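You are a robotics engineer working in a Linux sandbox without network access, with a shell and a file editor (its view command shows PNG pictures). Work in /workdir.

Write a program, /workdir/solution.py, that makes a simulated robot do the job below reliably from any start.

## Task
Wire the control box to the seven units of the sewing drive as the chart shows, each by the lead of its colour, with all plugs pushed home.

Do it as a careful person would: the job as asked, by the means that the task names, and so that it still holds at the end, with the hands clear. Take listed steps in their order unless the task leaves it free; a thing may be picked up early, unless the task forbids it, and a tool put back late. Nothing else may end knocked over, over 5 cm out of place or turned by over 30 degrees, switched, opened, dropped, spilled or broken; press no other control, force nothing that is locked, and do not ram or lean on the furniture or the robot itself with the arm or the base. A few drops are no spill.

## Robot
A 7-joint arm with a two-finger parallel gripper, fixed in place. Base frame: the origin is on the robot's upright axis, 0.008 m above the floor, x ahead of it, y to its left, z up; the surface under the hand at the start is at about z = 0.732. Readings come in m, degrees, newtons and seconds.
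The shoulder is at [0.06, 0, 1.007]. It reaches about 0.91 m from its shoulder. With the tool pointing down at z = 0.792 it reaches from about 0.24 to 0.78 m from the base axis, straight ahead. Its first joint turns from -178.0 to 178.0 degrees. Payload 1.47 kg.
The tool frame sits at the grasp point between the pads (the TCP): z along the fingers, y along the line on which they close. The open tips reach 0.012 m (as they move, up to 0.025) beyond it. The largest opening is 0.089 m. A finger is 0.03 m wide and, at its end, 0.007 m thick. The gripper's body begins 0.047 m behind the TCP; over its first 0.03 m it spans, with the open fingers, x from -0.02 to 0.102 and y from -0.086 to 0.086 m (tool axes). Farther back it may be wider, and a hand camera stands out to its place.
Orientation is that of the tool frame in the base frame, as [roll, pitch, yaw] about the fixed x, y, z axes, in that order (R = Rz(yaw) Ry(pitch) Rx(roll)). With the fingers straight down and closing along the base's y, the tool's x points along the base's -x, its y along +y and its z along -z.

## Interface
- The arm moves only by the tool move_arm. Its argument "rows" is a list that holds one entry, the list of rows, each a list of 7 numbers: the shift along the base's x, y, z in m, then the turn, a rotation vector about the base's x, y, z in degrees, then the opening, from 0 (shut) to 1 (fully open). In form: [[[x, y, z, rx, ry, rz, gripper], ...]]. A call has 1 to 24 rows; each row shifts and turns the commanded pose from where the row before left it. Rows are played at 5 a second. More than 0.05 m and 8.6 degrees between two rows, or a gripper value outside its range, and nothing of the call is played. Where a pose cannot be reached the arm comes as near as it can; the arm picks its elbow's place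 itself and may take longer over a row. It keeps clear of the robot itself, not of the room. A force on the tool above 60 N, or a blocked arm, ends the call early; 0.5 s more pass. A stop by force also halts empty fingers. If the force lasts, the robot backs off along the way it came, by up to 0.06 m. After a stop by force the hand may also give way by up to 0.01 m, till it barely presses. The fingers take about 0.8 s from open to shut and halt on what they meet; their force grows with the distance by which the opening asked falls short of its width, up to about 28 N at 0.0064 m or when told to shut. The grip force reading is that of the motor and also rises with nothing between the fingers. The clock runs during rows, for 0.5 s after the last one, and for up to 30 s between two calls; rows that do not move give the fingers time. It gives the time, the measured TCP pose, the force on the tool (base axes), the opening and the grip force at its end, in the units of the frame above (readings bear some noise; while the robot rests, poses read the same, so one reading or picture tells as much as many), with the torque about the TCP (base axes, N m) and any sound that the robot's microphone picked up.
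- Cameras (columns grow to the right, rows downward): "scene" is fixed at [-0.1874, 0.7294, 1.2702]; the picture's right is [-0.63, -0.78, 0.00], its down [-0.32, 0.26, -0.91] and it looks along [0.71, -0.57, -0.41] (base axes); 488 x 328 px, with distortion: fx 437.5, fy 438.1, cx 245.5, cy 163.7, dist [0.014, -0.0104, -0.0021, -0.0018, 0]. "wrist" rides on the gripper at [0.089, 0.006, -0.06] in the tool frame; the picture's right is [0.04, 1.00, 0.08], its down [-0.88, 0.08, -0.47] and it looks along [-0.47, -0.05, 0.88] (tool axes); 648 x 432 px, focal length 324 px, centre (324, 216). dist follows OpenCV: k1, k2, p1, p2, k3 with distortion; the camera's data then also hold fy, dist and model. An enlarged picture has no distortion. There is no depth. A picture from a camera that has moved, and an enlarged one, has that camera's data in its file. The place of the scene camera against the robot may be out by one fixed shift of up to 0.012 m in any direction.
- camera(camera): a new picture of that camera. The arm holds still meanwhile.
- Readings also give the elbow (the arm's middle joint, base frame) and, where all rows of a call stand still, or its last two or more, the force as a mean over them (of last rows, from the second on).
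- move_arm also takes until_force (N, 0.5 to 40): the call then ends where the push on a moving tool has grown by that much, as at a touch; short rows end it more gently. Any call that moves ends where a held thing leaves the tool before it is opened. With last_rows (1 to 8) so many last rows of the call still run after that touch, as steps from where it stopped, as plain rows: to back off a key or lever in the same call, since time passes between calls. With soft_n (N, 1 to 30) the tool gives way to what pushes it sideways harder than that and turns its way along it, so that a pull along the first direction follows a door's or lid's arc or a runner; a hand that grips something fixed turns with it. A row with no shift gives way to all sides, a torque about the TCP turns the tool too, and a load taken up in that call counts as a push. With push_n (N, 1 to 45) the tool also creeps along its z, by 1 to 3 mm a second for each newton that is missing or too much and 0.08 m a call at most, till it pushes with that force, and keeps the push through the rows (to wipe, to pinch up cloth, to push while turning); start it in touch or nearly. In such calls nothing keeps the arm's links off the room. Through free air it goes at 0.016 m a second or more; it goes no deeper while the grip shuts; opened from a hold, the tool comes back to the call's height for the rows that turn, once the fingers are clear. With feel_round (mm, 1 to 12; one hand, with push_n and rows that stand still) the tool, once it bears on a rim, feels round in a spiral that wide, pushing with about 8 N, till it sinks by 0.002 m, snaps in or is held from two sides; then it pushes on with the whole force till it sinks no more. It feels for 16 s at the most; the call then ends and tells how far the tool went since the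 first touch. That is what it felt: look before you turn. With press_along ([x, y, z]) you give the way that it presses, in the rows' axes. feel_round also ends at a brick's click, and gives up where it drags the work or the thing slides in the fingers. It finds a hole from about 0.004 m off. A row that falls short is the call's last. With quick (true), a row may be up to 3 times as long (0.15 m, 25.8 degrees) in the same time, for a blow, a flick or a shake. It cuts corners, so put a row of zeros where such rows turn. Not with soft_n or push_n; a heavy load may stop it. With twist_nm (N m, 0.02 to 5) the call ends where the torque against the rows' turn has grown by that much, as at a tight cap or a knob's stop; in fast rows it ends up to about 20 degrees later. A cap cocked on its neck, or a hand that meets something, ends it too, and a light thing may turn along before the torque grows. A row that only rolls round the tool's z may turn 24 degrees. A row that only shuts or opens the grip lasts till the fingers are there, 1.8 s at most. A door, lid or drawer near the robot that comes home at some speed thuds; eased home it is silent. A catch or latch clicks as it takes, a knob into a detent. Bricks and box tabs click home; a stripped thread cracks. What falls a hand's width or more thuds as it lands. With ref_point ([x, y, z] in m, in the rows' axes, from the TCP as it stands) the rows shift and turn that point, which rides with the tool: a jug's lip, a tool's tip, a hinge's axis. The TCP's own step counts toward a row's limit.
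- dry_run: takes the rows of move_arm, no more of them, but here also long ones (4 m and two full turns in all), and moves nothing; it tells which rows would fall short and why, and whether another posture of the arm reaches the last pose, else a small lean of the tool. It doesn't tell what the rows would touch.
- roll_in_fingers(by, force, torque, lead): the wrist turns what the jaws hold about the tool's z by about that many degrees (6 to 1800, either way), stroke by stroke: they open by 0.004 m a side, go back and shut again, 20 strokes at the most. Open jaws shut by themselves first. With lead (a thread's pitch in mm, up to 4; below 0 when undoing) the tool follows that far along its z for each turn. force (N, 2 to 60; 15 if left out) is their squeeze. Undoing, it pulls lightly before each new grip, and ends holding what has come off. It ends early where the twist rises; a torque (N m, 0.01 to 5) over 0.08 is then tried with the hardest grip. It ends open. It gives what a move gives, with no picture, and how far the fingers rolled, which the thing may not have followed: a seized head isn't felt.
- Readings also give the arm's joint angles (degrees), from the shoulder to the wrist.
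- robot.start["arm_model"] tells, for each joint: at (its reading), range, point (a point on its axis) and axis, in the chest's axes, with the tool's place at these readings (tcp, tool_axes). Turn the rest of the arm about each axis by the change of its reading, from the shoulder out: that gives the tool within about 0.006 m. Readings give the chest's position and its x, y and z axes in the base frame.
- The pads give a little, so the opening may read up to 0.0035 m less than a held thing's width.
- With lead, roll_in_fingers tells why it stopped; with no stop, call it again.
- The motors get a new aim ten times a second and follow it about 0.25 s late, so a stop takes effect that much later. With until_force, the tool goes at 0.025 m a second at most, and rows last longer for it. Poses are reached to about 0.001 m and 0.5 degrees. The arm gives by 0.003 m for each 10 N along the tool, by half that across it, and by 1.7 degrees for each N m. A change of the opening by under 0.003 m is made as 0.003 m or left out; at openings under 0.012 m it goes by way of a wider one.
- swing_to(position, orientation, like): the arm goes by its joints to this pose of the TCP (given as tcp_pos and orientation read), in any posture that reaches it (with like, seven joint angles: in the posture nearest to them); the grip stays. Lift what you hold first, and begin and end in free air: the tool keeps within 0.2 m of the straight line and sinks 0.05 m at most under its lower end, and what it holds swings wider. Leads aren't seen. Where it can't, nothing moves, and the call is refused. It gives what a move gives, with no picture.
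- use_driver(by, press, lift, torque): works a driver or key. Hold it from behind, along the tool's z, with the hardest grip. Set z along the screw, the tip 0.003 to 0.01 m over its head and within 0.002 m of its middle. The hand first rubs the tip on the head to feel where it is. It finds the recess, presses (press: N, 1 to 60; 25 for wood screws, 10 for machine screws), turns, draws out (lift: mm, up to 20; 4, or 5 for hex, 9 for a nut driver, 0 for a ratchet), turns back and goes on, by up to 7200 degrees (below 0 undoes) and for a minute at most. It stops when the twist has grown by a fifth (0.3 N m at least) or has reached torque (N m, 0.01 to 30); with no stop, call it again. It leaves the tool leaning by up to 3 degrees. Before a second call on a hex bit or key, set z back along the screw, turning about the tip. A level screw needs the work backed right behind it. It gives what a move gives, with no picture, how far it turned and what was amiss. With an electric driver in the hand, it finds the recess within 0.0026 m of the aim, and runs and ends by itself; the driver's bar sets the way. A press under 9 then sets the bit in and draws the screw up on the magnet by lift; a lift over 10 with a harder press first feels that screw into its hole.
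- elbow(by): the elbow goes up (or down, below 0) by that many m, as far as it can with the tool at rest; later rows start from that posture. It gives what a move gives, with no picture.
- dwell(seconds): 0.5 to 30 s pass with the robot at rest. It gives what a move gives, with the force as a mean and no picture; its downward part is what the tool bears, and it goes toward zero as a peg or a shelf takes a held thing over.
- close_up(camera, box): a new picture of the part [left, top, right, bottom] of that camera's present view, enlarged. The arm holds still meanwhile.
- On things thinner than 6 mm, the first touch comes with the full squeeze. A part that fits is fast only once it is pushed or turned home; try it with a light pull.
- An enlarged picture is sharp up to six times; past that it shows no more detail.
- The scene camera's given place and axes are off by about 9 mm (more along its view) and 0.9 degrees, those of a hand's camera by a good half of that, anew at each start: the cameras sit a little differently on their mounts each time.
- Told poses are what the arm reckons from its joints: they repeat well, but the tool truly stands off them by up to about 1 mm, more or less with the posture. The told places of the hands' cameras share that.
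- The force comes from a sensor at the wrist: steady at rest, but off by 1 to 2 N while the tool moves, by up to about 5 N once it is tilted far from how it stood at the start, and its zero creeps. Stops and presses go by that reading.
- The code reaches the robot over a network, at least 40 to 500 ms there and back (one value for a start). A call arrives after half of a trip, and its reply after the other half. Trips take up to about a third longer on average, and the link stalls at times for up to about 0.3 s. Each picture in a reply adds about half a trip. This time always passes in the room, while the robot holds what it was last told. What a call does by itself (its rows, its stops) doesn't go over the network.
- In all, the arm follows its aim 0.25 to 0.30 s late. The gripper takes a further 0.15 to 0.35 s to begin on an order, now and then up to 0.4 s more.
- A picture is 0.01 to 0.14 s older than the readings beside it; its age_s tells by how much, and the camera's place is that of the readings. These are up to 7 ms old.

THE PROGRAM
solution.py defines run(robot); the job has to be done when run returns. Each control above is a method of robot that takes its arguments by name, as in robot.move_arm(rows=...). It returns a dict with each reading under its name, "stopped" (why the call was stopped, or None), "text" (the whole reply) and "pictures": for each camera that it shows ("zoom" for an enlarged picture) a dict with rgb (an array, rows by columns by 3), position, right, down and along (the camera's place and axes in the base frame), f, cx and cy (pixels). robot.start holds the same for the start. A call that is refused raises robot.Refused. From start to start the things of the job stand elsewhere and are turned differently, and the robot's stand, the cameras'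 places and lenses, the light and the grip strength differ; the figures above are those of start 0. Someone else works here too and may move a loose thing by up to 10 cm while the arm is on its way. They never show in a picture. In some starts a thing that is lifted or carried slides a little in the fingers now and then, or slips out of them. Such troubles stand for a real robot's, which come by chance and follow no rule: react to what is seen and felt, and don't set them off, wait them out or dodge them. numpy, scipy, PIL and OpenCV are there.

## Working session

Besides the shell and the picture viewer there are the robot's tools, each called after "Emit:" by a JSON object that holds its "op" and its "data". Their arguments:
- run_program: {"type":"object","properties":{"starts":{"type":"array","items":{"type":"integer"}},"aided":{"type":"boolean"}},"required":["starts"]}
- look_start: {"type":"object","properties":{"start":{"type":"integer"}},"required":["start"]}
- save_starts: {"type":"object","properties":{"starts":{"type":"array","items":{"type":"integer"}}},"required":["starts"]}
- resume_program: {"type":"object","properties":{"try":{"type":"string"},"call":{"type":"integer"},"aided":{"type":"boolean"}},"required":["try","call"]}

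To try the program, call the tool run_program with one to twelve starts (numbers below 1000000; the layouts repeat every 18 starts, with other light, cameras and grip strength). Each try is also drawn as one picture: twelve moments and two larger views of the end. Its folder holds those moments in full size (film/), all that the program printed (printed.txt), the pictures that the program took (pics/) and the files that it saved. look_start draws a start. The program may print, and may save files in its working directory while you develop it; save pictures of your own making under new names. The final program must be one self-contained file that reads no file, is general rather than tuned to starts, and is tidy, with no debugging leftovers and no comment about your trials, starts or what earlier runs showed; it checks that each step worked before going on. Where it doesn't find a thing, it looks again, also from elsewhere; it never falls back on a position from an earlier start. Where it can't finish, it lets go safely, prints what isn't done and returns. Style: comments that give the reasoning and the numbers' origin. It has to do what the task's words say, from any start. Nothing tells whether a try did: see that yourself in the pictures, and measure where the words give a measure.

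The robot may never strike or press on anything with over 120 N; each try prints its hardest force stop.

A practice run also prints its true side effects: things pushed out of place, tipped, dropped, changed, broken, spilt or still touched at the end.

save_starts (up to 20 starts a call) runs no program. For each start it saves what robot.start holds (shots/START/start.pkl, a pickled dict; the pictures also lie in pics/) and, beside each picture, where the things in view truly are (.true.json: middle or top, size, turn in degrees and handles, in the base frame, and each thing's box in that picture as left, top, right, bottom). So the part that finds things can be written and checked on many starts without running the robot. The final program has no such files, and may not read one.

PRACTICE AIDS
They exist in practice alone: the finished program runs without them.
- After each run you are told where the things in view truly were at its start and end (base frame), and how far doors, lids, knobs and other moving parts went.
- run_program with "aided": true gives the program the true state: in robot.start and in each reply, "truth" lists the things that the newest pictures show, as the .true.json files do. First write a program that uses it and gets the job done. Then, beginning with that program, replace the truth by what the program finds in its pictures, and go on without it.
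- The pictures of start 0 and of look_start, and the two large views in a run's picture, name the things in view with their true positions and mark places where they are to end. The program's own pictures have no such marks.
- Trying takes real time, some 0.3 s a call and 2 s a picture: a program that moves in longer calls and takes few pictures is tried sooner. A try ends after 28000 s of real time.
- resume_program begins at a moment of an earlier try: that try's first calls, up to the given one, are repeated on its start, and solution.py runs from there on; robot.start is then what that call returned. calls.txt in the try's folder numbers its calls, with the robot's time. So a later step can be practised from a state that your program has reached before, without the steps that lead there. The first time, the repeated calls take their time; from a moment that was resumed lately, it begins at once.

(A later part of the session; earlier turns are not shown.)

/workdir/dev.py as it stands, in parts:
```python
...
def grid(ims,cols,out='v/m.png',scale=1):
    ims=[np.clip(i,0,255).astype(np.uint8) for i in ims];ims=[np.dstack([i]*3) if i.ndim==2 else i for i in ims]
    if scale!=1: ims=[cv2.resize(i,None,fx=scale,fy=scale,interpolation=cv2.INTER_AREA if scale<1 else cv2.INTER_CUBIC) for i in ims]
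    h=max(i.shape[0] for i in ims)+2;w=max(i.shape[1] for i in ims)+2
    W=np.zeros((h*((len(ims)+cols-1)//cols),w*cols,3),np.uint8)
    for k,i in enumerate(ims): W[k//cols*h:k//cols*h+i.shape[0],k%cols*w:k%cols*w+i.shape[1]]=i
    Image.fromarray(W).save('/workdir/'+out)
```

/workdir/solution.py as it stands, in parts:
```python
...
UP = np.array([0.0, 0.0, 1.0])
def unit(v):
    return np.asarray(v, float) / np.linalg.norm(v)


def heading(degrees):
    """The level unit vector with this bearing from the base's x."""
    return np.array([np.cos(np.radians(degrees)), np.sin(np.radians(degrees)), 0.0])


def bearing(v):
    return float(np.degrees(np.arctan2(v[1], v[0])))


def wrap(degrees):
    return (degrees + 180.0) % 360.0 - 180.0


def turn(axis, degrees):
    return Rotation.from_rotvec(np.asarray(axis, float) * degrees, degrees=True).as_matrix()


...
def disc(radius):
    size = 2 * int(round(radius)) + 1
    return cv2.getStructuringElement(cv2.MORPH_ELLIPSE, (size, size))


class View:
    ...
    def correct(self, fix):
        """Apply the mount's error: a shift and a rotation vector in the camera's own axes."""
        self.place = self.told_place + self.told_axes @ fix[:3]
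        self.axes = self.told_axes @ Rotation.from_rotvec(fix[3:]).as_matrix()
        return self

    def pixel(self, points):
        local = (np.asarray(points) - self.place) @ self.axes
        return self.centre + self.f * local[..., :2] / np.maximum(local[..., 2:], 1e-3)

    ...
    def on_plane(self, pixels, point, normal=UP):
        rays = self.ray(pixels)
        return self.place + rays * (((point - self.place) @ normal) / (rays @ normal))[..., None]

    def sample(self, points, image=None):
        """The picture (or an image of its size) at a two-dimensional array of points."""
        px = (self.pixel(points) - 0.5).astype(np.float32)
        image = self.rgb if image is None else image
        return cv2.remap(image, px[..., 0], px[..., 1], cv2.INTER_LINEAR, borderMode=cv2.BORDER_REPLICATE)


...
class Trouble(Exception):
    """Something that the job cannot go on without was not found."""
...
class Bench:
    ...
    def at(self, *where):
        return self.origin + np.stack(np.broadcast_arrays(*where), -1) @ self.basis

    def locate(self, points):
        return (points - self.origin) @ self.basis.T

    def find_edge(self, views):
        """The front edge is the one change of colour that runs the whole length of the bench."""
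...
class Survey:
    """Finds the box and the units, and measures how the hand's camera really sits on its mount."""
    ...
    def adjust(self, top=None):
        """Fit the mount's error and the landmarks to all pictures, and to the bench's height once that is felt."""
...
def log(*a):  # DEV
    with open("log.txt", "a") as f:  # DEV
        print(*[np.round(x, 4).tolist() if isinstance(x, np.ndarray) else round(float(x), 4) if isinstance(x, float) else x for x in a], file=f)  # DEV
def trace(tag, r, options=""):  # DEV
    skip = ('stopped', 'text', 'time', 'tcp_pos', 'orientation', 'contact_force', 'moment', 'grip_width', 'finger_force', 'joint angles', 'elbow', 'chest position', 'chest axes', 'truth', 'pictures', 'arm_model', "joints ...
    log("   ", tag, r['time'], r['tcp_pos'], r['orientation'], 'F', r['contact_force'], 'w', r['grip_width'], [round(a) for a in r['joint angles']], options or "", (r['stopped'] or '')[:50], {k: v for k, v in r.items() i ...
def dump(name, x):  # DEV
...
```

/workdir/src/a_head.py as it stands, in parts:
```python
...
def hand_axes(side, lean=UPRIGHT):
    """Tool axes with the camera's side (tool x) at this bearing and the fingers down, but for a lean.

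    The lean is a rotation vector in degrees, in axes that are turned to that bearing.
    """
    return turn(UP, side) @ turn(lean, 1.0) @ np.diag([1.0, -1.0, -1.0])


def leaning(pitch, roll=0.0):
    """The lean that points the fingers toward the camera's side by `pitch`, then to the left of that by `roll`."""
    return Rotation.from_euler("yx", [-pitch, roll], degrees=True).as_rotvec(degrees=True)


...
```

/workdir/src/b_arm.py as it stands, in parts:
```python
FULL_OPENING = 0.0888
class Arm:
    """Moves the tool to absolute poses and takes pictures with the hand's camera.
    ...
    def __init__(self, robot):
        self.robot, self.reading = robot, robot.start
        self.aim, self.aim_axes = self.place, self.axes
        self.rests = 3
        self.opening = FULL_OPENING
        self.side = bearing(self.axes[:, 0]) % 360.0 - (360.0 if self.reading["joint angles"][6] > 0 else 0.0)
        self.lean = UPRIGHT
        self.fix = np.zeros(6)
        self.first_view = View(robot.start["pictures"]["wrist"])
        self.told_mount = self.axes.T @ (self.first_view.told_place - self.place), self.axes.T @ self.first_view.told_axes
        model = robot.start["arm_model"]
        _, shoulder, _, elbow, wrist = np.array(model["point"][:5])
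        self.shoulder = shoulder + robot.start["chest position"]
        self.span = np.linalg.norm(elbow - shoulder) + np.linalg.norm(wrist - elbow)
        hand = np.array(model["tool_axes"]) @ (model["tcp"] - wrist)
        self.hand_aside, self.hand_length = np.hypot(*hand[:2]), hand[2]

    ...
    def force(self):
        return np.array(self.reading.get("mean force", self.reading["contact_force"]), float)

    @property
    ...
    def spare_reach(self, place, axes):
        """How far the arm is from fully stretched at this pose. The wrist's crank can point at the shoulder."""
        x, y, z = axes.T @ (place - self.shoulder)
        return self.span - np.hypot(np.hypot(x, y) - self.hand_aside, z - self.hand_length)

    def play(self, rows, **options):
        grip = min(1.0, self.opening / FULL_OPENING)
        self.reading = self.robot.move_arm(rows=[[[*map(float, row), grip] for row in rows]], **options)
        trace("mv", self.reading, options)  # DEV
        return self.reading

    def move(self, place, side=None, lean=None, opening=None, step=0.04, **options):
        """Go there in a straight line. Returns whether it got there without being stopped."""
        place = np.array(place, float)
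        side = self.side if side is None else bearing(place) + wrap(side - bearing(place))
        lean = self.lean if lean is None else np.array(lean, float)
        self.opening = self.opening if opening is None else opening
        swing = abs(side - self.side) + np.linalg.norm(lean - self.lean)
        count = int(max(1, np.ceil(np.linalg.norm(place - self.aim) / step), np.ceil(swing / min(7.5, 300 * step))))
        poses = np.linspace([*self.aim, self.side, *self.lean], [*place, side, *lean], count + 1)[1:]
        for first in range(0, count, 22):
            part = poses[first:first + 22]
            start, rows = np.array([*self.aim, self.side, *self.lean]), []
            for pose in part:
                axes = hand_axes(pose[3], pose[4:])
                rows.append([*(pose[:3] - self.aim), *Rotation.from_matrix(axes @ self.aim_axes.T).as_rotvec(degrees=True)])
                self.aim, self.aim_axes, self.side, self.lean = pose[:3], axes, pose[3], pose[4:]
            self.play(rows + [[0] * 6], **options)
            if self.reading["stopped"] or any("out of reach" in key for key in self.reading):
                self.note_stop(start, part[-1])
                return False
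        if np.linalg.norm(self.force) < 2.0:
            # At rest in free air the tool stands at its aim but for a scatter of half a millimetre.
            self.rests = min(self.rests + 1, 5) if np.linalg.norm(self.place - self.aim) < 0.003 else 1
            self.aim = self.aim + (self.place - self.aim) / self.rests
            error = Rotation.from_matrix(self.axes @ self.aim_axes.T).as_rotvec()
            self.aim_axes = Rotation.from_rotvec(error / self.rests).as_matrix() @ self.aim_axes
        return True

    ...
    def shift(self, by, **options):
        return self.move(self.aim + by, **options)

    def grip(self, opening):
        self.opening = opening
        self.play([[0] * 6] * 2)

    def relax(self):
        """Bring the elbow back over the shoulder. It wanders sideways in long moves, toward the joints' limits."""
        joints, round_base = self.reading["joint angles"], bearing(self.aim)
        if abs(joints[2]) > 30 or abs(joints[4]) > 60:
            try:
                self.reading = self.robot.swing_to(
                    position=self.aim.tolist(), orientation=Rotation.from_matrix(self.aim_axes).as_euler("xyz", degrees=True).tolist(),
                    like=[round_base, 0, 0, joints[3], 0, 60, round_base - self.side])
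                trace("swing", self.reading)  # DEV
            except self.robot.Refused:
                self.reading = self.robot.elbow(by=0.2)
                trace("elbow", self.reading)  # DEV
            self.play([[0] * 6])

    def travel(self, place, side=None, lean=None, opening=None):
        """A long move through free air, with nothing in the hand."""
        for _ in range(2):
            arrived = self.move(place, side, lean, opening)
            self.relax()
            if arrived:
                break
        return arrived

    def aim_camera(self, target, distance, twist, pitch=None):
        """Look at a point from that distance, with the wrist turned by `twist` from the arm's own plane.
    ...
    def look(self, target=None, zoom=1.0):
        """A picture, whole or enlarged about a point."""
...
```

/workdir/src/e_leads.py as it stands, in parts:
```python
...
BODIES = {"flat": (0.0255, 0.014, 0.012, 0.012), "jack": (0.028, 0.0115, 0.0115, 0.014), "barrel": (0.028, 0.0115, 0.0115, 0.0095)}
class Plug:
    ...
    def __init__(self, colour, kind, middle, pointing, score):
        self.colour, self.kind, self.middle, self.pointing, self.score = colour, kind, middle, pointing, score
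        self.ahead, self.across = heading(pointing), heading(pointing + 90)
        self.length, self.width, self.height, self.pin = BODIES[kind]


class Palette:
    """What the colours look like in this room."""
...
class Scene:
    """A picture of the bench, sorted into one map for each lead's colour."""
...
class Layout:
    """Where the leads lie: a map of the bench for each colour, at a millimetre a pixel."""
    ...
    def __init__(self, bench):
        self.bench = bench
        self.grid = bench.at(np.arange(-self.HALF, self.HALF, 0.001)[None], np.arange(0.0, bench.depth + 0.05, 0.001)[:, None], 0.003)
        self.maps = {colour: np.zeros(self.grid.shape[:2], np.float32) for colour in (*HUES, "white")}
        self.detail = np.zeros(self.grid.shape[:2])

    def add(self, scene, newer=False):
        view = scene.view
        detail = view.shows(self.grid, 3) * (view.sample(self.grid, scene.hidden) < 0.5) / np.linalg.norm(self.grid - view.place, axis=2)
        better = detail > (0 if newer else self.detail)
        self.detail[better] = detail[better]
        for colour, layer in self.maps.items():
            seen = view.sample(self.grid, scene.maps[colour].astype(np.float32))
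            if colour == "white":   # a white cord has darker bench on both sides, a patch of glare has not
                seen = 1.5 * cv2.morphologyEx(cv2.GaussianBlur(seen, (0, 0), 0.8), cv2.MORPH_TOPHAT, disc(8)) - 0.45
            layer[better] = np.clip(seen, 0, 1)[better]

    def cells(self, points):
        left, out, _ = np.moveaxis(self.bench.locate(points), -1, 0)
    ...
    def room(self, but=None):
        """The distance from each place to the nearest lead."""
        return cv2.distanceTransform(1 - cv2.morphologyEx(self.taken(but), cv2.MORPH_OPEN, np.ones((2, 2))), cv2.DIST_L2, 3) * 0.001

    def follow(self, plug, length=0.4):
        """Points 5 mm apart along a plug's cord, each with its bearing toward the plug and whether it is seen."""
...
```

View /workdir/v/m.png

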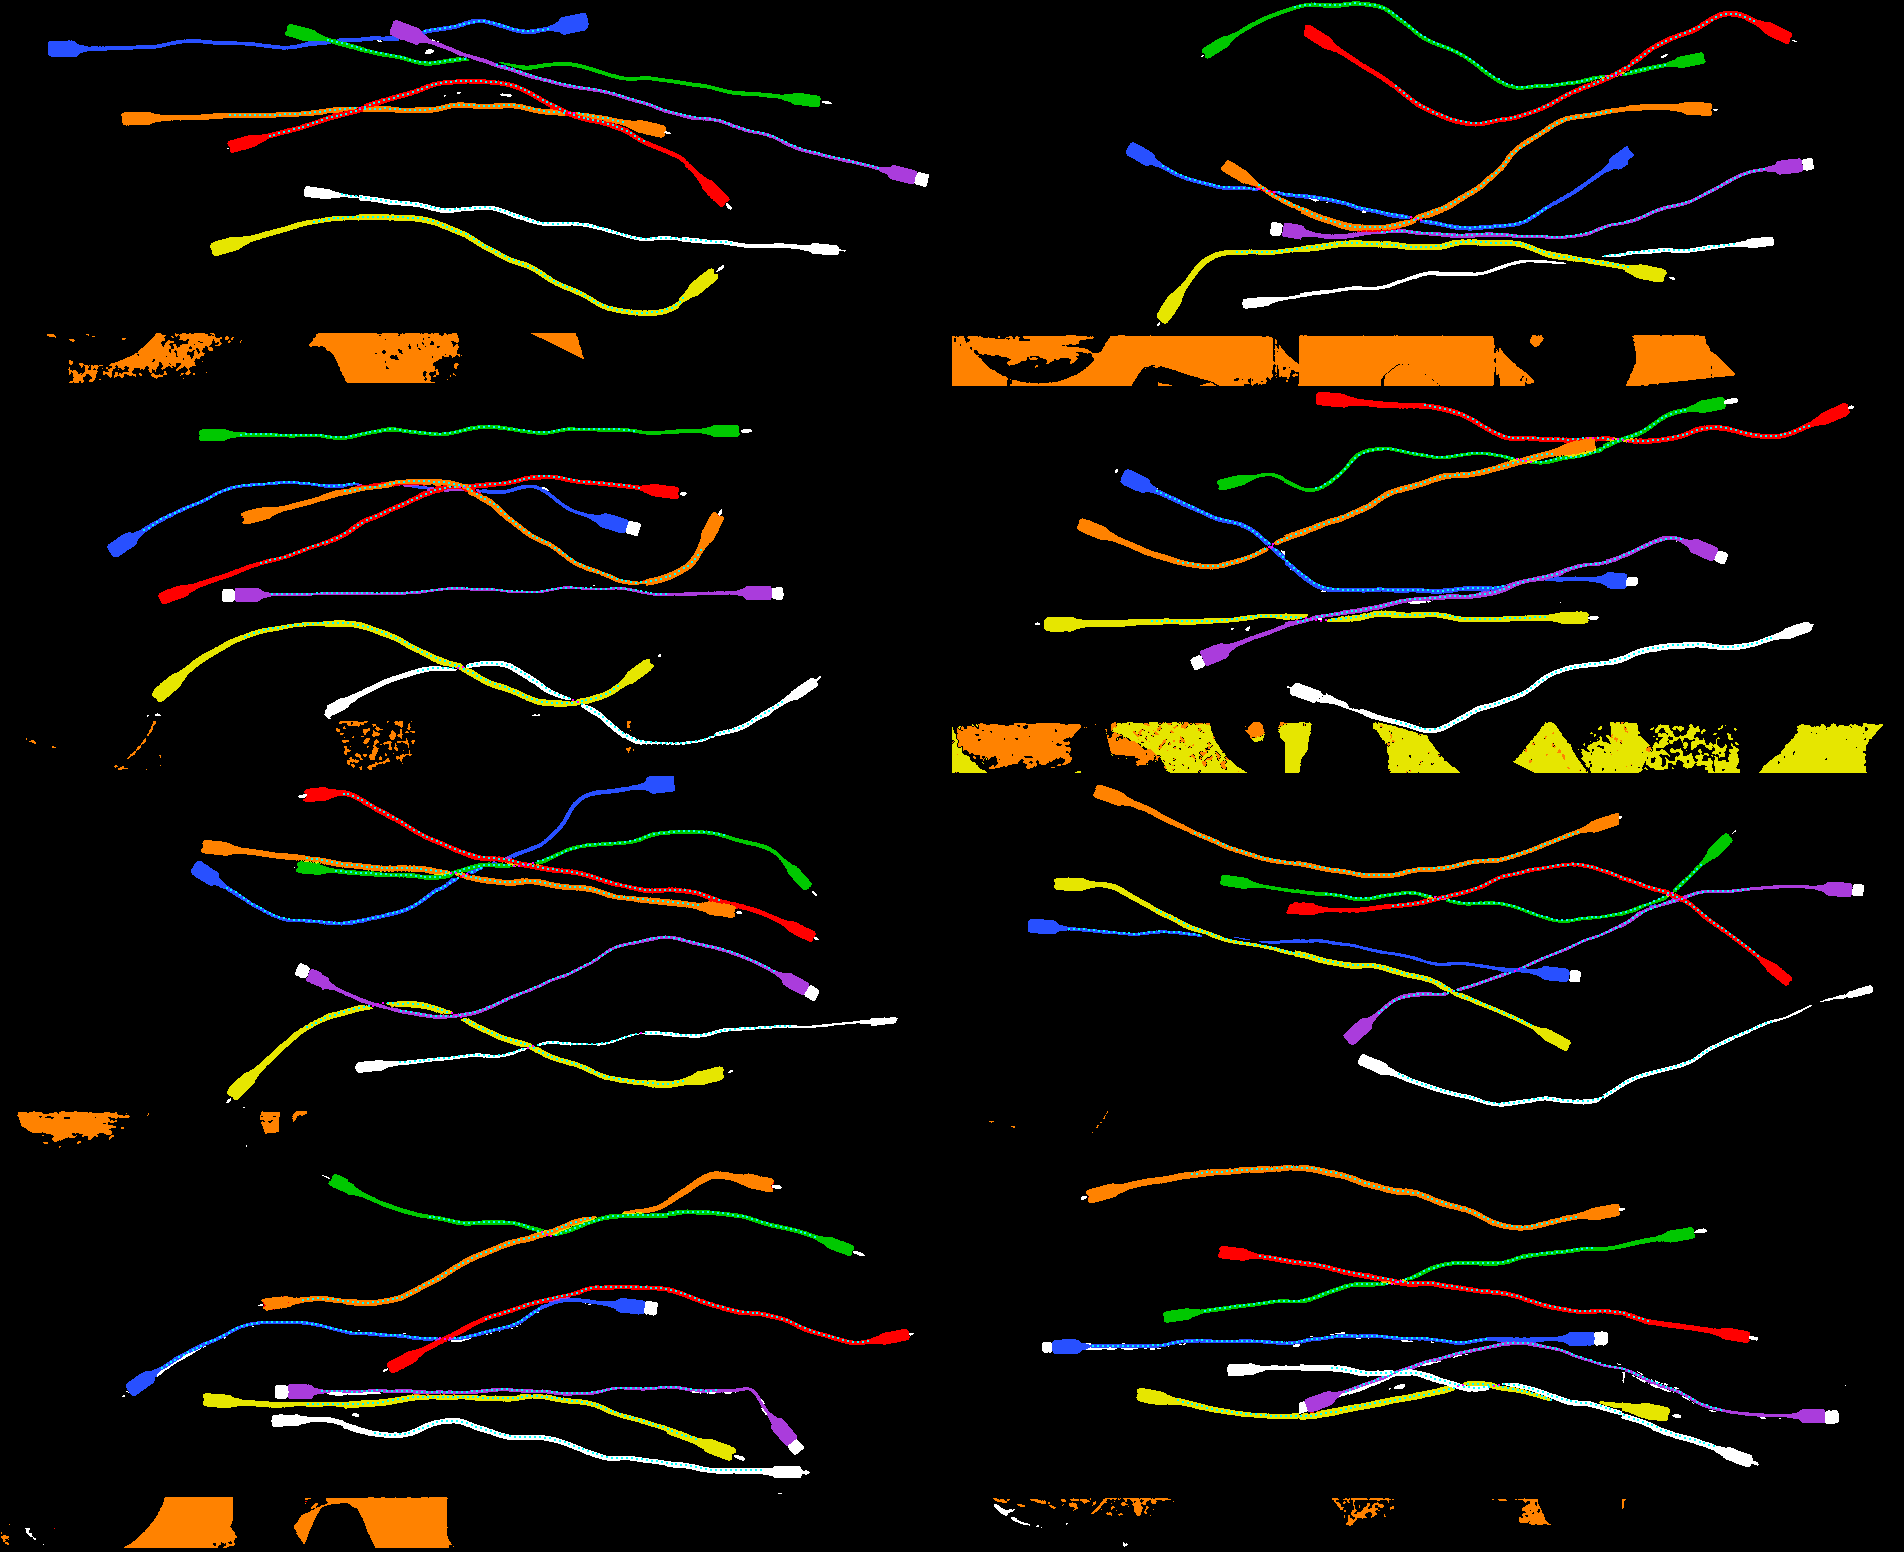

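```bash
cd /workdir && python - <<'E'
s=open('src/e_leads.py').read()
s=s.replace("""                seen = 1.5 * cv2.morphologyEx(cv2.GaussianBlur(seen, (0, 0), 0.8), cv2.MORPH_TOPHAT, disc(8)) - 0.45
""","""                seen = 1.5 * cv2.morphologyEx(cv2.GaussianBlur(seen, (0, 0), 0.8), cv2.MORPH_TOPHAT, disc(8)) - 0.45
                seen -= cv2.dilate(view.sample(self.grid, scene.vivid), disc(2))
            seen[int(self.bench.depth * 1000) - 2:] = 0   # the floor
""")
s=s.replace("""        self.length, self.width, self.height, self.pin = BODIES[kind]
""","""        self.length, self.width, self.height, self.pin = BODIES[kind]
        self.shoulder = middle + self.ahead * self.length / 2
""")
s=s.replace("bench.depth + 0.05, 0.001","bench.depth + 0.01, 0.001")
open('src/e_leads.py','w').write(s)
s=open('src/b_arm.py').read()
s=s.replace("""        return np.array(self.reading.get("mean force", self.reading["contact_force"]), float)
""","""        return np.array(self.reading.get("mean force", self.reading["contact_force"]), float) - self.tare
""")
s=s.replace("        self.rests = 3\n","        self.rests, self.tare, self.heard = 3, np.zeros(3), \"\"\n")
s=s.replace("""        trace("mv", self.reading, options)  # DEV
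""","""        self.heard += str(self.reading.get("heard") or "")
        trace("mv", self.reading, options)  # DEV
""")
s=s.replace("""        if np.linalg.norm(self.force) < 2.0:
""","""        if np.linalg.norm(self.force) < 2.0 and not self.engaged:
""")
s=s.replace("        self.opening = FULL_OPENING\n","        self.opening, self.engaged = FULL_OPENING, False\n")
s=s.replace('''    def relax(self):''','''    def zero_force(self):
        self.tare = self.tare + self.force

    def ease(self):
        """Give way till the hand bears on nothing. Arm and grip yield about 0.4 mm for each newton."""
        for _ in range(4):
            if np.linalg.norm(self.force) < 2.0:
                break
            self.play([[*(self.force * 0.00033), 0, 0, 0], [0] * 6])
        self.aim, self.rests = self.place, 0

    def relax(self):''')
s=s.replace("""            self.relax()
            if arrived:""","""            self.relax()
            self.zero_force()
            if arrived:""")
open('src/b_arm.py','w').write(s)
E
cat > src/f_grasp.py <<'E'


TIP = 0.0249      # how far the finger tips reach beyond the TCP at narrow openings
CORD = 0.0045     # a cord's thickness
SLACK = 0.42      # how far apart a lead's ends may be taken: its cord is about 0.47 long


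def hand_outline(opening):
    """Points on the outside of the fingers, their knuckles and the gripper's body, in the tool frame."""
    half = opening / 2
    # Half the size along x and y, and the height over the tips.
    profile = np.array([(0.015, half + 0.007, 0), (0.015, half + 0.014, 0.012), (0.015, half + 0.014, 0.048), (0.008, 0.046, 0.06),
                        (0.008, 0.06, 0.067), (0.008, 0.06, 0.072), (0.028, 0.042, 0.072), (0.028, 0.042, 0.15)])
    x, y, height = np.concatenate([np.linspace(a, b, 8) for a, b in zip(profile, profile[1:])]).T
    return np.concatenate([np.stack([i * x, j * y, TIP - height], 1) for i in (-1, 1) for j in (-1, 1)])


class Grasp:
    """The hand with its fingers down on the bench, on either side of a point on the axis of a plug or a cord."""

    def __init__(self, bench, point, side, width, pitch=0.0, roll=0.0):
        self.bench, self.point, self.side, self.width, self.pitch, self.roll = bench, point, side, width, pitch, roll
        self.lean = leaning(pitch, roll)
        self.axes = hand_axes(side, self.lean)
        self.way_in = turn(heading(side), roll) @ -UP
        self.opening = width + 0.007
        self.place = self.place_at(self.opening)

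    def place_at(self, opening):
        """Where the TCP is when the lowest corner of the fingers, open that far, meets the bench."""
        rise = 0.015 * abs(self.axes[2, 0]) + (opening / 2 + 0.007) * abs(self.axes[2, 1])
        tips = self.point + self.way_in * (self.bench.origin[2] + rise - self.point[2]) / self.way_in[2]
        return tips - TIP * self.axes[:, 2]

    def possible(self, arm):
        """Whether the arm gets there, with the hand clear of the housings (0.081 high) and of the lamp behind them."""
        if abs(wrap(self.side - bearing(self.place))) > 168:
            return False
        if min(arm.spare_reach(self.place - self.way_in * lift, self.axes) for lift in (0, 0.04)) < 0.005:
            return False
        _, out, up = self.bench.locate(self.place + hand_outline(self.opening) @ self.axes.T).T
        return out[up < 0.083].min() > 0.002 and out.min() > -0.05

    def clutter(self, layout, colour):
        """The area in square millimetres that the fingers would come down on, or sweep up as they close."""
        slope = np.radians(max(self.pitch, 1.0))
        heel = -0.015 * np.cos(slope)
        along = np.arange(heel - 0.002 - 0.005 * np.tan(slope), heel + min(0.032, 0.007 / np.tan(slope)), 0.001)
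        aside = np.arange(0.0, self.opening / 2 + 0.0085, 0.001)
        aside = np.concatenate([aside, -aside[1:]])
        cells = layout.cells(self.point + along[:, None, None] * heading(self.side) + aside[:, None] * heading(self.side + 90))
        own = (layout.maps[colour][cells] > 0.5) & (np.abs(aside) > self.width / 2 + 0.004)
        other = sum(layer[cells] for name, layer in layout.maps.items() if name != colour) > 0.5
        return int(np.sum(own | (other & (np.abs(aside) > self.width / 2))))


def seat_pose(arm, bench, socket, shoulder, pitch):
    """The pose of the hand that has a plug home, and the reach to spare. `shoulder` is in the tool frame.

    Far sockets need a leaning hand. The grip on the plug sets the pitch; a round plug may also be rolled.
    """
    outward = np.sign(bench.locate(socket.place)[0] - bench.locate(arm.shoulder)[0])
    options = [(0, 0)] if socket.kind == "flat" else [(0, roll) for roll in range(0, 31, 5)]
    for skew, roll in options:
        side, lean = bench.facing + outward * skew, leaning(pitch, outward * roll)
        axes = hand_axes(side, lean)
        place = socket.place - axes @ shoulder
        spare = arm.spare_reach(place, axes)
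        if spare > 0.012:
            break
    return place, side, lean, spare


def plug_grasp(bench, plug, pitch=0.0, roll=0.0):
    """The grip for plugging in: the fingers end 4 mm behind the plug's shoulder, so that they stay off the face."""
    return Grasp(bench, plug.shoulder - plug.ahead * (0.004 + 0.015 * np.cos(np.radians(pitch))), plug.pointing, plug.width, pitch, roll)


def pitch_for(arm, bench, plug, socket):
    """The least pitch of the grip with which the arm reaches the socket."""
    for pitch in range(0, 61, 5):
        grasp = plug_grasp(bench, plug, pitch)
        if seat_pose(arm, bench, socket, grasp.axes.T @ (plug.shoulder - grasp.place), pitch)[3] > 0.012:
            break
    return pitch


def attitudes(pitches, most_roll):
    """Pairs of pitch and roll, the most upright first. Roll costs more, as it leaves a shallower grip."""
    return sorted(((pitch, roll) for pitch in pitches for roll in range(-most_roll, most_roll + 1, 4)), key=lambda a: abs(a[0]) + 2 * abs(a[1]))
E
cat > src/g_job.py <<'E'


class Job:
    def __init__(self, robot):
        self.arm = Arm(robot)
        self.sockets, self.loose = [], []
        self.bench = self.palette = self.layout = None
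        self.way = 1

    # Looking

    def overview(self):
        """Pictures from straight above that cover the bench, taken from the end that the hand is nearer to."""
        self.arm.travel(np.array([*self.arm.aim[:2], max(self.arm.aim[2], self.bench.origin[2] + 0.16)]), lean=UPRIGHT)
        way = 1 if self.bench.locate(self.arm.aim)[0] > 0 else -1
        views = []
        for left in (0.33, 0.0, -0.33):
            self.arm.aim_camera(self.bench.at(way * left, 0.16, 0), 0.37, 0, 2)
            views.append(self.arm.look())
        return views

    def plugs_in(self, scene, socket):
        """The plugs of a socket's lead in a picture, but for any that is in a socket."""
        plugs = scene.plugs(socket.colour, socket.kind)
        for other in self.sockets:
            if other.filled and other.colour == socket.colour:
                seen_at = scene.view.on_plane(scene.view.pixel(other.place - self.bench.inward * 0.016), self.bench.at(0, 0, 0.006))
                plugs = [plug for plug in plugs if np.linalg.norm(plug.middle - seen_at) > 0.025]
        return plugs

    def take_stock(self, views):
        scenes = [Scene(view, self.bench, self.palette) for view in views]
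        self.layout, self.loose = Layout(self.bench), {}
        for scene in scenes:
            self.layout.add(scene)
        for socket in self.open_sockets():
            if socket.colour not in self.loose:
                kept = []
                for plug in sorted((p for scene in scenes for p in self.plugs_in(scene, socket)), key=lambda p: -p.score):
                    if plug.score > 0.55 and all(np.linalg.norm(plug.middle - other.middle) > 0.02 for other in kept):
                        kept.append(plug)
                self.loose[socket.colour] = kept[:len(self.open_sockets(socket.colour))]
        log("stock", {c: [(*self.bench.locate(p.middle)[:2].round(3).tolist(), round(wrap(p.pointing - self.bench.facing)), round(p.score, 2)) for p in ps] for c, ps in self.loose.items()})  # DEV

    def look_closely(self, colour_socket, middle, side):
        """The plug near a place, from a hand's width above it. None if there is none."""
        left, out, _ = self.bench.locate(middle)
        place = self.bench.at(left, max(out, 0.05), 0.135)
        side = bearing(place) + np.clip(wrap(side - bearing(place)), -165, 165)
        while self.arm.spare_reach(place, hand_axes(side)) < 0.005:
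            place = place - heading(bearing(place)) * 0.01
        self.arm.travel(place, side, UPRIGHT, 0.02)
        for zoom in (2.4, 1.3):
            scene = Scene(self.arm.look(middle, zoom), self.bench, self.palette)
            self.layout.add(scene, newer=True)
            plugs = [plug for plug in self.plugs_in(scene, colour_socket) if plug.score > 0.45]
            log("close", colour_socket.colour, [(self.bench.locate(p.middle).round(4).tolist(), round(wrap(p.pointing - self.bench.facing)), round(p.score, 2)) for p in plugs])  # DEV
            if plugs:
                return max(plugs, key=lambda plug: plug.score - 3 * np.linalg.norm(plug.middle - middle))
        return None

    def feel_bench(self):
        """The bench's height, by a touch on a bare patch."""
        left, out, _ = np.moveaxis(self.bench.locate(self.layout.grid), -1, 0)
        merit = np.minimum(self.layout.room(), 0.035) - 0.02 * np.abs(left) - 0.05 * np.abs(out - 0.14) - (np.abs(out - 0.18) > 0.1)
        spot = self.layout.grid[np.unravel_index(merit.argmax(), merit.shape)]
        self.arm.travel(spot + UP * 0.06, self.bench.facing, UPRIGHT, 0.018)
        self.arm.move(spot + UP * 0.036)
        if self.arm.move(spot + UP * 0.005, until_force=3):
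            raise Trouble("the bench is not where the pictures put it")
        self.arm.ease()
        top = self.arm.place[2] - TIP - 0.0006
        log("bench felt", top - self.bench.origin[2])  # DEV
        self.arm.shift(UP * 0.06)
        return top

    # Choosing

    def open_sockets(self, colour=None):
        return [s for s in self.sockets if not s.filled and colour in (None, s.colour)]

    def mate(self, socket):
        return next(s for s in self.sockets if s.colour == socket.colour and s is not socket)

    def choose(self):
        """The next plug and its socket.

        Leads near the faces go first, before cords hang over them. A lead's left end goes to its left
        socket, and of the two ends the one goes first that drags the other less.
        """
        options = []
        for colour, plugs in self.loose.items():
            sockets = sorted(self.open_sockets(colour), key=lambda s: s.place @ self.bench.left)
            plugs = sorted(plugs, key=lambda p: (p.middle + 0.03 * p.ahead) @ self.bench.left)
            if len(plugs) == 1 and len(sockets) == 2:
                sockets = [sockets[int(plugs[0].ahead @ self.bench.left > 0)]]
            nearest = min((self.bench.locate(p.middle)[1] for p in plugs), default=0)
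            for plug, socket in zip(plugs, sockets):
                drag = max(0.0, max(np.linalg.norm(p.middle - socket.place) for p in plugs if p is not plug) - 0.35) if len(plugs) > 1 else 0.0
                cost = nearest + 0.05 * self.bench.locate(plug.middle)[1] + 0.05 * drag - 0.1 * self.mate(socket).filled + 0.08 * socket.misses
                if socket.misses < 8:
                    options.append((cost, plug, socket))
        return min(options, key=lambda option: option[0])[1:] if options else (None, None)

    # Gripping

    def take(self, grasp, shallow=False):
        """Close the fingers on a thing that lies on the bench. Returns how far over the bench they were stopped."""
        arm = self.arm
        arm.move(grasp.place - grasp.way_in * 0.045 + UP * 0.03, grasp.side, grasp.lean, grasp.opening)
        arm.move(grasp.place - grasp.way_in * 0.045)
        arm.move(grasp.place - grasp.way_in * 0.017)
        arm.zero_force()
        if shallow:   # just over the cords
            arm.move(grasp.place - grasp.way_in * 0.005, until_force=3)
        else:
            arm.move(grasp.place + grasp.way_in * 0.004, until_force=3)
        arm.engaged = True
        height = (arm.place - grasp.place)[2]
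        if abs(grasp.roll) > 10 and not shallow:
            # The lower finger comes off the bench as it closes, so the hand can follow it down.
            arm.grip(grasp.width + 0.002)
            arm.shift(grasp.way_in * 0.004, until_force=3)
        if arm.reading["stopped"]:
            arm.ease()
            arm.shift(UP * 0.0004)
        arm.grip(0.0)
        log("take", grasp.pitch, grasp.roll, shallow, "height", height, "width", arm.width, "wanted", grasp.width)  # DEV
        return height

    def let_go(self, opening, away):
        self.arm.grip(opening)
        self.arm.engaged = False
        self.arm.shift(away * 0.05)

    def holds(self, width):
        return abs(self.arm.width - width) < 0.0016

    def set_down(self, grasp, shift, turn_by):
        """Carry what was gripped low over the bench, and lay it down."""
        arm = self.arm
        start = arm.aim
        end = grasp.point + shift + turn(UP, turn_by) @ (start - grasp.point)
        arm.shift(-grasp.way_in * 0.022)
        if not arm.move(end + UP * 0.022, arm.side + turn_by, until_force=8):
            arm.ease()
            end = np.array([*arm.aim[:2], end[2]])
        arm.move(end + UP * 0.001, until_force=3)
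        self.let_go(grasp.opening + 0.004, UP)

    def spot_merit(self, plug, middles, pointings):
        """How good these places are for a plug to be picked up from."""
        ahead = np.stack([np.cos(np.radians(pointings)), np.sin(np.radians(pointings)), 0 * pointings], 1)
        spine = middles[:, None] + np.linspace(-0.028, 0.028, 7)[:, None] * ahead[:, None]
        _, out, _ = np.moveaxis(self.bench.locate(spine), -1, 0)
        merit = np.minimum(self.layout.room(plug.colour)[self.layout.cells(spine)].min(1), 0.03)
        merit -= np.maximum(0, 0.085 - out.min(1)) + 2 * np.maximum(0, out.max(1) - self.bench.depth + 0.04)
        merit -= np.maximum(0, np.linalg.norm((middles - self.arm.shoulder)[:, :2], axis=1) - 0.67)
        merit -= 0.002 * np.maximum(0, np.abs(wrap(pointings - np.degrees(np.arctan2(middles[:, 1], middles[:, 0])))) - 150)
        return merit

    def within_slack(self, socket, places, length):
        mate = self.mate(socket)
        return np.linalg.norm(places - mate.place, axis=1) < length if mate.filled else np.ones(len(places), bool)

    def move_by_body(self, plug, socket):
        """Lay the plug where the fingers have room. Returns where, or None if it cannot be had by its body."""
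        options = (Grasp(self.bench, plug.middle, plug.pointing + back, plug.width, pitch, roll)
                   for pitch, roll in attitudes((0, 15, 30), 24) for back in (0, 180))
        grasp = next((g for g in options if g.possible(self.arm)), None)
        if grasp is None:
            return None
        clutter = grasp.clutter(self.layout, plug.colour)
        if clutter > 12 and abs(grasp.roll) > 4:
            return None
        steps = np.arange(-0.14, 0.141, 0.01)
        ahead, aside, turn_by = (a.ravel() for a in np.meshgrid(steps, steps, np.arange(-60.0, 61.0, 20.0)))
        shifts = ahead[:, None] * plug.ahead + aside[:, None] * plug.across
        # The cord should trail behind the plug, or it would push the plug about once that is let go.
        merit = self.spot_merit(plug, plug.middle + shifts, plug.pointing + turn_by) - 0.06 * np.hypot(ahead, aside) - 0.1 * np.maximum(0, -ahead)
        merit -= 1e-4 * np.abs(turn_by - np.degrees(np.arctan2(aside, ahead + 0.15))) + (np.hypot(ahead, aside) < 0.015)
        merit -= ~self.within_slack(socket, plug.middle + shifts, SLACK + 0.03)
        merit -= np.abs(wrap(grasp.side - bearing(grasp.place)) + turn_by) > 160
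        best = merit.argmax()
        log("by body", clutter, self.bench.locate(plug.middle + shifts[best]), turn_by[best], merit[best])  # DEV
        self.take(grasp, shallow=clutter > 12)
        if not 0.008 < self.arm.width < plug.width + 0.003:
            self.let_go(grasp.opening, -grasp.way_in)
            return None
        self.set_down(grasp, shifts[best], turn_by[best])
        return plug.middle + shifts[best], plug.pointing + turn_by[best]

    def move_by_cord(self, plug, socket):
        """Draw the plug into the open by its cord. Returns about where to, or None if the cord cannot be had."""
        trail = self.layout.follow(plug)
        options = ((k, Grasp(self.bench, point - UP * (point[2] - self.bench.origin[2] - CORD / 2), way + back, CORD + 0.003, 0, roll))
                   for k, (point, way, seen) in enumerate(trail) if seen and k >= 4 for _, roll in attitudes((0,), 12) for back in (0, 180))
        index, grasp = next(((k, g) for k, g in options if g.possible(self.arm) and g.clutter(self.layout, plug.colour) < 8), (None, None))
        if grasp is None:
            return None
        # Each piece of the cord follows the one before it.
        ways, lengths = (a.ravel() for a in np.meshgrid(np.arange(0, 360, 15), np.arange(0.04, 0.21, 0.02)))
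        shifts = np.array([heading(way) * length for way, length in zip(ways, lengths)])
        chain = np.array([point for point, _, _ in trail[index::-4]] + [plug.middle])
        links = np.linalg.norm(np.diff(chain, axis=0), axis=1)
        chains = np.repeat(chain[None], len(shifts), 0)
        for _ in range(30):
            chains[:, 0] += shifts / 30
            for k, link in enumerate(links):
                gap = chains[:, k + 1] - chains[:, k]
                chains[:, k + 1] = chains[:, k] + gap * link / np.linalg.norm(gap, axis=1, keepdims=True)
        pointings, trailing = (np.degrees(np.arctan2(gap[:, 1], gap[:, 0])) for gap in (chains[:, -1] - chains[:, -2], chains[:, 1] - chains[:, 0]))
        _, out, _ = self.bench.locate(chains[:, 0]).T
        merit = self.spot_merit(plug, chains[:, -1], pointings) - 0.05 * lengths - (np.linalg.norm(chains[:, -1] - plug.middle, axis=1) < 0.02)
        merit -= (out < 0.08) | (out > self.bench.depth - 0.04) | ~self.within_slack(socket, chains[:, 0], SLACK - 0.005 * index)
        merit -= np.linalg.norm((chains[:, 0] - self.arm.shoulder)[:, :2], axis=1) > 0.68
        best = merit.argmax()
        twist = wrap(grasp.side - bearing(grasp.place))
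        turn_by = np.clip(np.clip(wrap(trailing[best] - trail[index][1]), -60, 60), -150 - twist, 150 - twist)
        log("by cord", index, self.bench.locate(grasp.point), shifts[best] @ self.bench.basis.T, self.bench.locate(chains[best, -1]), turn_by, merit[best])  # DEV
        self.take(grasp)
        if not 0.001 < self.arm.width < CORD + 0.002:
            self.let_go(grasp.opening, -grasp.way_in)
            return None
        self.set_down(grasp, shifts[best], turn_by)
        return chains[best, -1], pointings[best]

    def covered(self, plug):
        """The area in square millimetres of other leads that lie over the plug."""
        along, aside = np.arange(-plug.length / 2 - 0.006, plug.length / 2 + plug.pin, 0.001), np.arange(-0.003, 0.0031, 0.001)
        cells = self.layout.cells(plug.middle + along[:, None, None] * plug.ahead + aside[:, None] * plug.across)
        other = sum(layer[cells] * (along[:, None] < plug.length / 2 - 0.002 if name == "white" else 1)
                    for name, layer in self.layout.maps.items() if name != plug.colour)
        return int(np.sum(other > 0.5))

    def wire(self, plug, socket):
        """One attempt at a socket: free the plug if need be, pick it up and plug it in."""
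        middle, pointing = plug.middle, plug.pointing
        for attempt in range(4):
            plug = self.look_closely(socket, middle, pointing)
            if plug is None:
                return
            least = pitch_for(self.arm, self.bench, plug, socket)
            options = (plug_grasp(self.bench, plug, pitch, roll)
                       for pitch, roll in attitudes((least, least + 10, least + 20), 8 if plug.kind == "flat" else 16) if pitch <= max(least, 20))
            grasp = next((g for g in options if g.possible(self.arm)), None)
            covered = self.covered(plug)
            log("plan", least, grasp and (grasp.pitch, grasp.roll, grasp.clutter(self.layout, plug.colour)), covered)  # DEV
            if grasp and max(grasp.clutter(self.layout, plug.colour), covered) < 12 + 10 * attempt:
                height = self.take(grasp)
                if height < 0.0025 and self.holds(plug.width):
                    self.plug_in(plug, grasp, socket)
                    return
                self.let_go(grasp.opening, -grasp.way_in)
                plug = self.look_closely(socket, plug.middle, plug.pointing)
                if plug is None:
                    return
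            ways = [self.move_by_body, self.move_by_cord][::-1 if covered >= 12 or (attempt + socket.misses) % 2 else 1]
            moved = ways[0](plug, socket) or ways[1](plug, socket)
            if moved is None:
                return
            middle, pointing = moved

    # Plugging in

    def plug_in(self, plug, grasp, socket):
        arm, inward = self.arm, self.bench.inward
        # The fingers have pushed the plug into their middle.
        shoulder = np.array([*plug.shoulder[:2], self.bench.origin[2] + plug.height / 2]) - arm.place
        shoulder = arm.axes.T @ (shoulder - plug.across * (shoulder @ arm.axes[:, 1]) / (plug.across @ arm.axes[:, 1]))
        home, side, lean, spare = seat_pose(arm, self.bench, socket, shoulder, grasp.pitch)
        log("plug in", socket.name, socket.colour, shoulder, lean, spare)  # DEV
        arm.shift(-grasp.way_in * 0.06 - inward * max(0.0, 0.06 - self.bench.locate(arm.aim)[1]) * 0.5)
        arm.engaged = False
        ahead = arm.axes.T @ plug.ahead  # DEV
        if not arm.move(home - inward * 0.055 + UP * 0.027, side, lean, until_force=8) or not self.holds(plug.width):
            log("CARRY FAILED", arm.width, arm.reading["text"][:300])  # DEV
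            self.put_back(grasp)
            return
        view = arm.look(arm.place + arm.axes @ shoulder, 4)  # DEV
        dump(f"hand{arm.reading['time']:06.0f}", (view, arm.place, arm.axes, shoulder, ahead, plug, socket.name))  # DEV
        arm.move(home - inward * (plug.pin + 0.005) + UP * 0.015)
        arm.move(home - inward * (plug.pin + 0.005))
        arm.move(home - inward * (plug.pin + 0.004))
        arm.zero_force()
        arm.engaged, arm.heard = True, ""
        arm.move(home + inward * 0.002, until_force=4)
        log("first touch", (arm.place - home) @ self.bench.basis.T, arm.heard)  # DEV
        if "snap" not in arm.heard:
            options = {"feel_round": 4} if (home - arm.place) @ inward > plug.pin - 0.003 else {}
            arm.play([[0] * 6] * 10, push_n=24, press_along=inward.tolist(), **options)
            log("pushed", options, (arm.place - home) @ self.bench.basis.T, arm.heard, arm.force @ self.bench.basis.T)  # DEV
        arm.ease()
        socket.filled = "snap" in arm.heard
        log("RESULT", socket.name, socket.colour, socket.filled, (arm.place - home) @ self.bench.basis.T)  # DEV
        if socket.filled:
            self.let_go(plug.width + 0.007, unit(UP - arm.axes[:, 2]))
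        else:
            arm.shift(-inward * 0.03)
            self.put_back(grasp)

    def put_back(self, grasp):
        """Lay down what the hand holds, well away from the faces."""
        arm = self.arm
        left, out, _ = self.bench.locate(arm.aim)
        arm.ease()
        arm.move(self.bench.at(left, max(out, 0.12), 0.08), lean=leaning(grasp.pitch), until_force=8)
        arm.move(np.array([*arm.aim[:2], grasp.place[2] + 0.001]), until_force=3)
        self.let_go(grasp.opening + 0.004, UP)

    def run(self):
        survey = Survey(self.arm)
        survey.run()
        self.bench = survey.bench
        views = self.overview()
        self.bench.find_edge(views)
        self.palette = Palette(self.bench, views)
        self.take_stock(views)
        depth = self.bench.depth
        survey.adjust(self.feel_bench())
        self.bench, self.sockets = survey.bench, survey.sockets()
        self.bench.depth = depth
        views = [view.correct(self.arm.fix) for view in views]
        for _ in range(40):
            self.take_stock(views)
            plug, socket = self.choose()
            if plug is None:
                break
            log("=====", self.arm.reading["time"], socket.name, socket.colour)  # DEV
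            self.wire(plug, socket)
            socket.misses += not socket.filled
            views = self.overview()


def run(robot):
    job = Job(robot)
    try:
        job.run()
    except Trouble as trouble:
        print("Stopped:", trouble)
    for socket in job.open_sockets():
        print(f"Not done: the {socket.colour} lead is not in {socket.name}.")
E
cat > build.sh <<'E'
#!/bin/sh
cd /workdir && cat src/*.py > solution.py && python -m pyflakes solution.py 2>/dev/null; python -c "import ast;ast.parse(open('/workdir/solution.py').read())"
E
chmod +x build.sh; ./build.sh
```

```text
(no output)
```

Emit:
{"op": "run_program", "data": {"starts": [0,4,9], "aided": true}}

```text
start 0: the program crashed; ended at 895 s after 482 calls; force stops 0; side effects: none; picture: runs/018_start0/film.png
truly, at the start (base frame, m): blue lead middle [0.546, 0.271, 0.735]; blue plug middle [0.523, 0.527, 0.738], turned 4.0 degrees; blue plug middle [0.571, 0.018, 0.738], turned -167.0 degrees; green lead middle [0.526, 0.038, 0.735]; green plug middle [0.55, 0.294, 0.738], turned -12.0 degrees; green plug middle [0.506, -0.219, 0.738], turned 175.0 degrees; yellow lead middle [0.336, 0.111, 0.735]; yellow plug middle [0.335, 0.359, 0.738], turned 18.0 degrees; yellow plug middle [0.323, -0.125, 0.738], turned -138.0 degrees; red lead middle [0.477, 0.101, 0.737]; red plug middle [0.438, 0.344, 0.738], turned 18.0 degrees; red plug middle [0.41, -0.131, 0.738], turned 137.0 degrees; white lead middle [0.373, 0.014, 0.735]; white plug middle [0.393, 0.269, 0.738], turned -4.0 degrees; white plug middle [0.36, -0.242, 0.738], turned 178.0 degrees; orange lead middle [0.476, 0.194, 0.735]
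truly, at the end (base frame, m): blue lead middle [0.512, 0.098, 0.744]; blue plug middle [0.46, 0.165, 0.74], turned 137.0 degrees; blue plug middle [0.575, 0.198, 0.776], turned -87.0 degrees; green lead middle [0.485, 0.157, 0.759]; green plug middle [0.572, 0.278, 0.776], turned 93.0 degrees; green plug middle [0.578, 0.163, 0.776], turned -87.0 degrees; yellow lead middle [0.337, 0.114, 0.735]; yellow plug middle [0.335, 0.364, 0.738], turned 18.0 degrees; yellow plug middle [0.322, -0.126, 0.738], turned -143.0 degrees; red lead middle [0.48, -0.016, 0.753]; red plug middle [0.579, 0.094, 0.776], turned -88.0 degrees; white lead middle [0.373, 0.015, 0.735]; white plug middle [0.393, 0.27, 0.738], turned -6.0 degrees; white plug middle [0.36, -0.24, 0.738], turned 177.0 degrees; orange lead middle [0.479, 0.028, 0.752]; orange plug middle [0.582, 0.024, 0.776], turned -88.0 degrees
Traceback (most recent call last):
  File "solution.py", line 1258, in run
    job.run()
    ~~~~~~~^^
  File "solution.py", line 1252, in run
    views = self.overview()
  File "solution.py", line 934, in overview
    self.arm.travel(np.array([*self.arm.aim[:2], max(self.arm.aim[2], self.bench.origin[2] + 0.16)]), lean=UPRIGHT)
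    ~~~~~~~~~~~~~~~^^^^^^^^^^^^^^^^^^^^^^^^^^^^^^^^^^^^^^^^^^^^^^^^^^^^^^^^^^^^^^^^^^^^^^^^^^^^^^^^^^^^^^^^^^^^^^^^
  File "solution.py", line 238, in travel
    arrived = self.move(place, side, lean, opening)
  File "solution.py", line 181, in move
    self.play(rows + [[0] * 6], **options)
    ~~~~~~~~~^^^^^^^^^^^^^^^^^^^^^^^^^^^^^
  File "solution.py", line 160, in play
    self.reading = self.robot.move_arm(rows=[[[*map(float, row), grip] for row in rows]], **options)
                   ~~~~~~~~~~~~~~~~~~~^^^^^^^^^^^^^^^^^^^^^^^^^^^^^^^^^^^^^^^^^^^^^^^^^^^^^^^^^^^^^^
Refused: row 1 steps farther than a row can; nothing moved

start 4: the program crashed; ended at 207 s after 99 calls; force stops 0; side effects: none; picture: runs/018_start4/film.png
truly, at the start (base frame, m): blue lead middle [0.315, 0.451, 0.743]; blue plug middle [0.124, 0.61, 0.746], turned 72.0 degrees; blue plug middle [0.444, 0.237, 0.746], turned -159.0 degrees; green lead middle [0.428, 0.407, 0.743]; green plug middle [0.265, 0.608, 0.746], turned 39.0 degrees; green plug middle [0.588, 0.203, 0.746], turned -142.0 degrees; yellow lead middle [0.208, 0.32, 0.745]; yellow plug middle [0.039, 0.488, 0.746], turned 79.0 degrees; yellow plug middle [0.348, 0.126, 0.746], turned -106.0 degrees; red lead middle [0.329, 0.397, 0.744]; red plug middle [0.118, 0.54, 0.746], turned 58.0 degrees; red plug middle [0.502, 0.216, 0.746], turned -149.0 degrees; white lead middle [0.279, 0.159, 0.742]; white plug middle [0.13, 0.344, 0.746], turned 66.0 degrees; white plug middle [0.434, -0.012, 0.746], turned -108.0 degrees; orange lead middle [0.371, 0.328, 0.745]
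truly, at the end (base frame, m): blue lead middle [0.316, 0.451, 0.743]; blue plug middle [0.124, 0.611, 0.746], turned 71.0 degrees; blue plug middle [0.444, 0.237, 0.746], turned -158.0 degrees; green lead middle [0.332, 0.389, 0.747]; green plug middle [0.267, 0.499, 0.75], turned -2.0 degrees; green plug middle [0.361, 0.373, 0.746], turned -10.0 degrees; yellow lead middle [0.208, 0.32, 0.745]; yellow plug middle [0.039, 0.488, 0.746], turned 79.0 degrees; yellow plug middle [0.348, 0.126, 0.746], turned -106.0 degrees; red lead middle [0.328, 0.397, 0.744]; red plug middle [0.119, 0.543, 0.746], turned 58.0 degrees; red plug middle [0.505, 0.217, 0.746], turned -145.0 degrees; white lead middle [0.279, 0.159, 0.742]; white plug middle [0.13, 0.344, 0.746], turned 66.0 degrees; white plug middle [0.434, -0.012, 0.746], turned -108.0 degrees; orange lead middle [0.356, 0.33, 0.744]
Traceback (most recent call last):
  File "solution.py", line 1258, in run
    job.run()
    ~~~~~~~^^
  File "solution.py", line 1252, in run
    views = self.overview()
  File "solution.py", line 934, in overview
    self.arm.travel(np.array([*self.arm.aim[:2], max(self.arm.aim[2], self.bench.origin[2] + 0.16)]), lean=UPRIGHT)
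    ~~~~~~~~~~~~~~~^^^^^^^^^^^^^^^^^^^^^^^^^^^^^^^^^^^^^^^^^^^^^^^^^^^^^^^^^^^^^^^^^^^^^^^^^^^^^^^^^^^^^^^^^^^^^^^^
  File "solution.py", line 238, in travel
    arrived = self.move(place, side, lean, opening)
  File "solution.py", line 181, in move
    self.play(rows + [[0] * 6], **options)
    ~~~~~~~~~^^^^^^^^^^^^^^^^^^^^^^^^^^^^^
  File "solution.py", line 160, in play
    self.reading = self.robot.move_arm(rows=[[[*map(float, row), grip] for row in rows]], **options)
                   ~~~~~~~~~~~~~~~~~~~^^^^^^^^^^^^^^^^^^^^^^^^^^^^^^^^^^^^^^^^^^^^^^^^^^^^^^^^^^^^^^
Refused: row 1 steps farther than a row can; nothing moved

start 9: the program ran to its end; ended at 988 s after 609 calls; force stops 0; side effects: none; picture: runs/018_start9/film.png
truly, at the start (base frame, m): blue lead middle [0.429, 0.109, 0.746]; blue plug middle [0.412, 0.351, 0.75], turned 7.0 degrees; blue plug middle [0.425, -0.132, 0.749], turned -151.0 degrees; green lead middle [0.484, -0.012, 0.748]; green plug middle [0.562, 0.205, 0.749], turned -62.0 degrees; green plug middle [0.454, -0.263, 0.749], turned 167.0 degrees; yellow lead middle [0.372, 0.174, 0.746]; yellow plug middle [0.38, -0.083, 0.749], turned -170.0 degrees; red lead middle [0.508, 0.083, 0.746]; red plug middle [0.565, -0.155, 0.749], turned 178.0 degrees; white lead middle [0.338, 0.097, 0.746]; white plug middle [0.327, 0.353, 0.749], turned 2.0 degrees; white plug middle [0.348, -0.159, 0.749], turned -175.0 degrees; orange lead middle [0.478, 0.146, 0.746]; orange plug middle [0.478, -0.111, 0.749], turned -180.0 degrees; purple lead middle [0.388, -0.001, 0.746]
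truly, at the end (base frame, m): blue lead middle [0.487, 0.308, 0.761]; blue plug middle [0.606, 0.428, 0.787], turned -93.0 degrees; blue plug middle [0.59, 0.159, 0.787], turned -93.0 degrees; green lead middle [0.484, 0.209, 0.754]; green plug middle [0.612, 0.28, 0.749], turned -119.0 degrees; green plug middle [0.589, 0.124, 0.787], turned -93.0 degrees; yellow lead middle [0.47, 0.214, 0.765]; yellow plug middle [0.601, 0.323, 0.787], turned -94.0 degrees; yellow plug middle [0.587, 0.089, 0.787], turned -92.0 degrees; red lead middle [0.488, -0.026, 0.76]; red plug middle [0.582, 0.055, 0.787], turned -95.0 degrees; red plug middle [0.567, -0.21, 0.787], turned 84.0 degrees; white lead middle [0.409, -0.116, 0.756]; white plug middle [0.343, 0.125, 0.749], turned 5.0 degrees; white plug middle [0.563, -0.286, 0.787], turned -92.0 degrees; orange lead middle [0.451, -0.045, 0.76]
Not done: the green lead is not in the unit for port 2.
Not done: the white lead is not in port 5.
```

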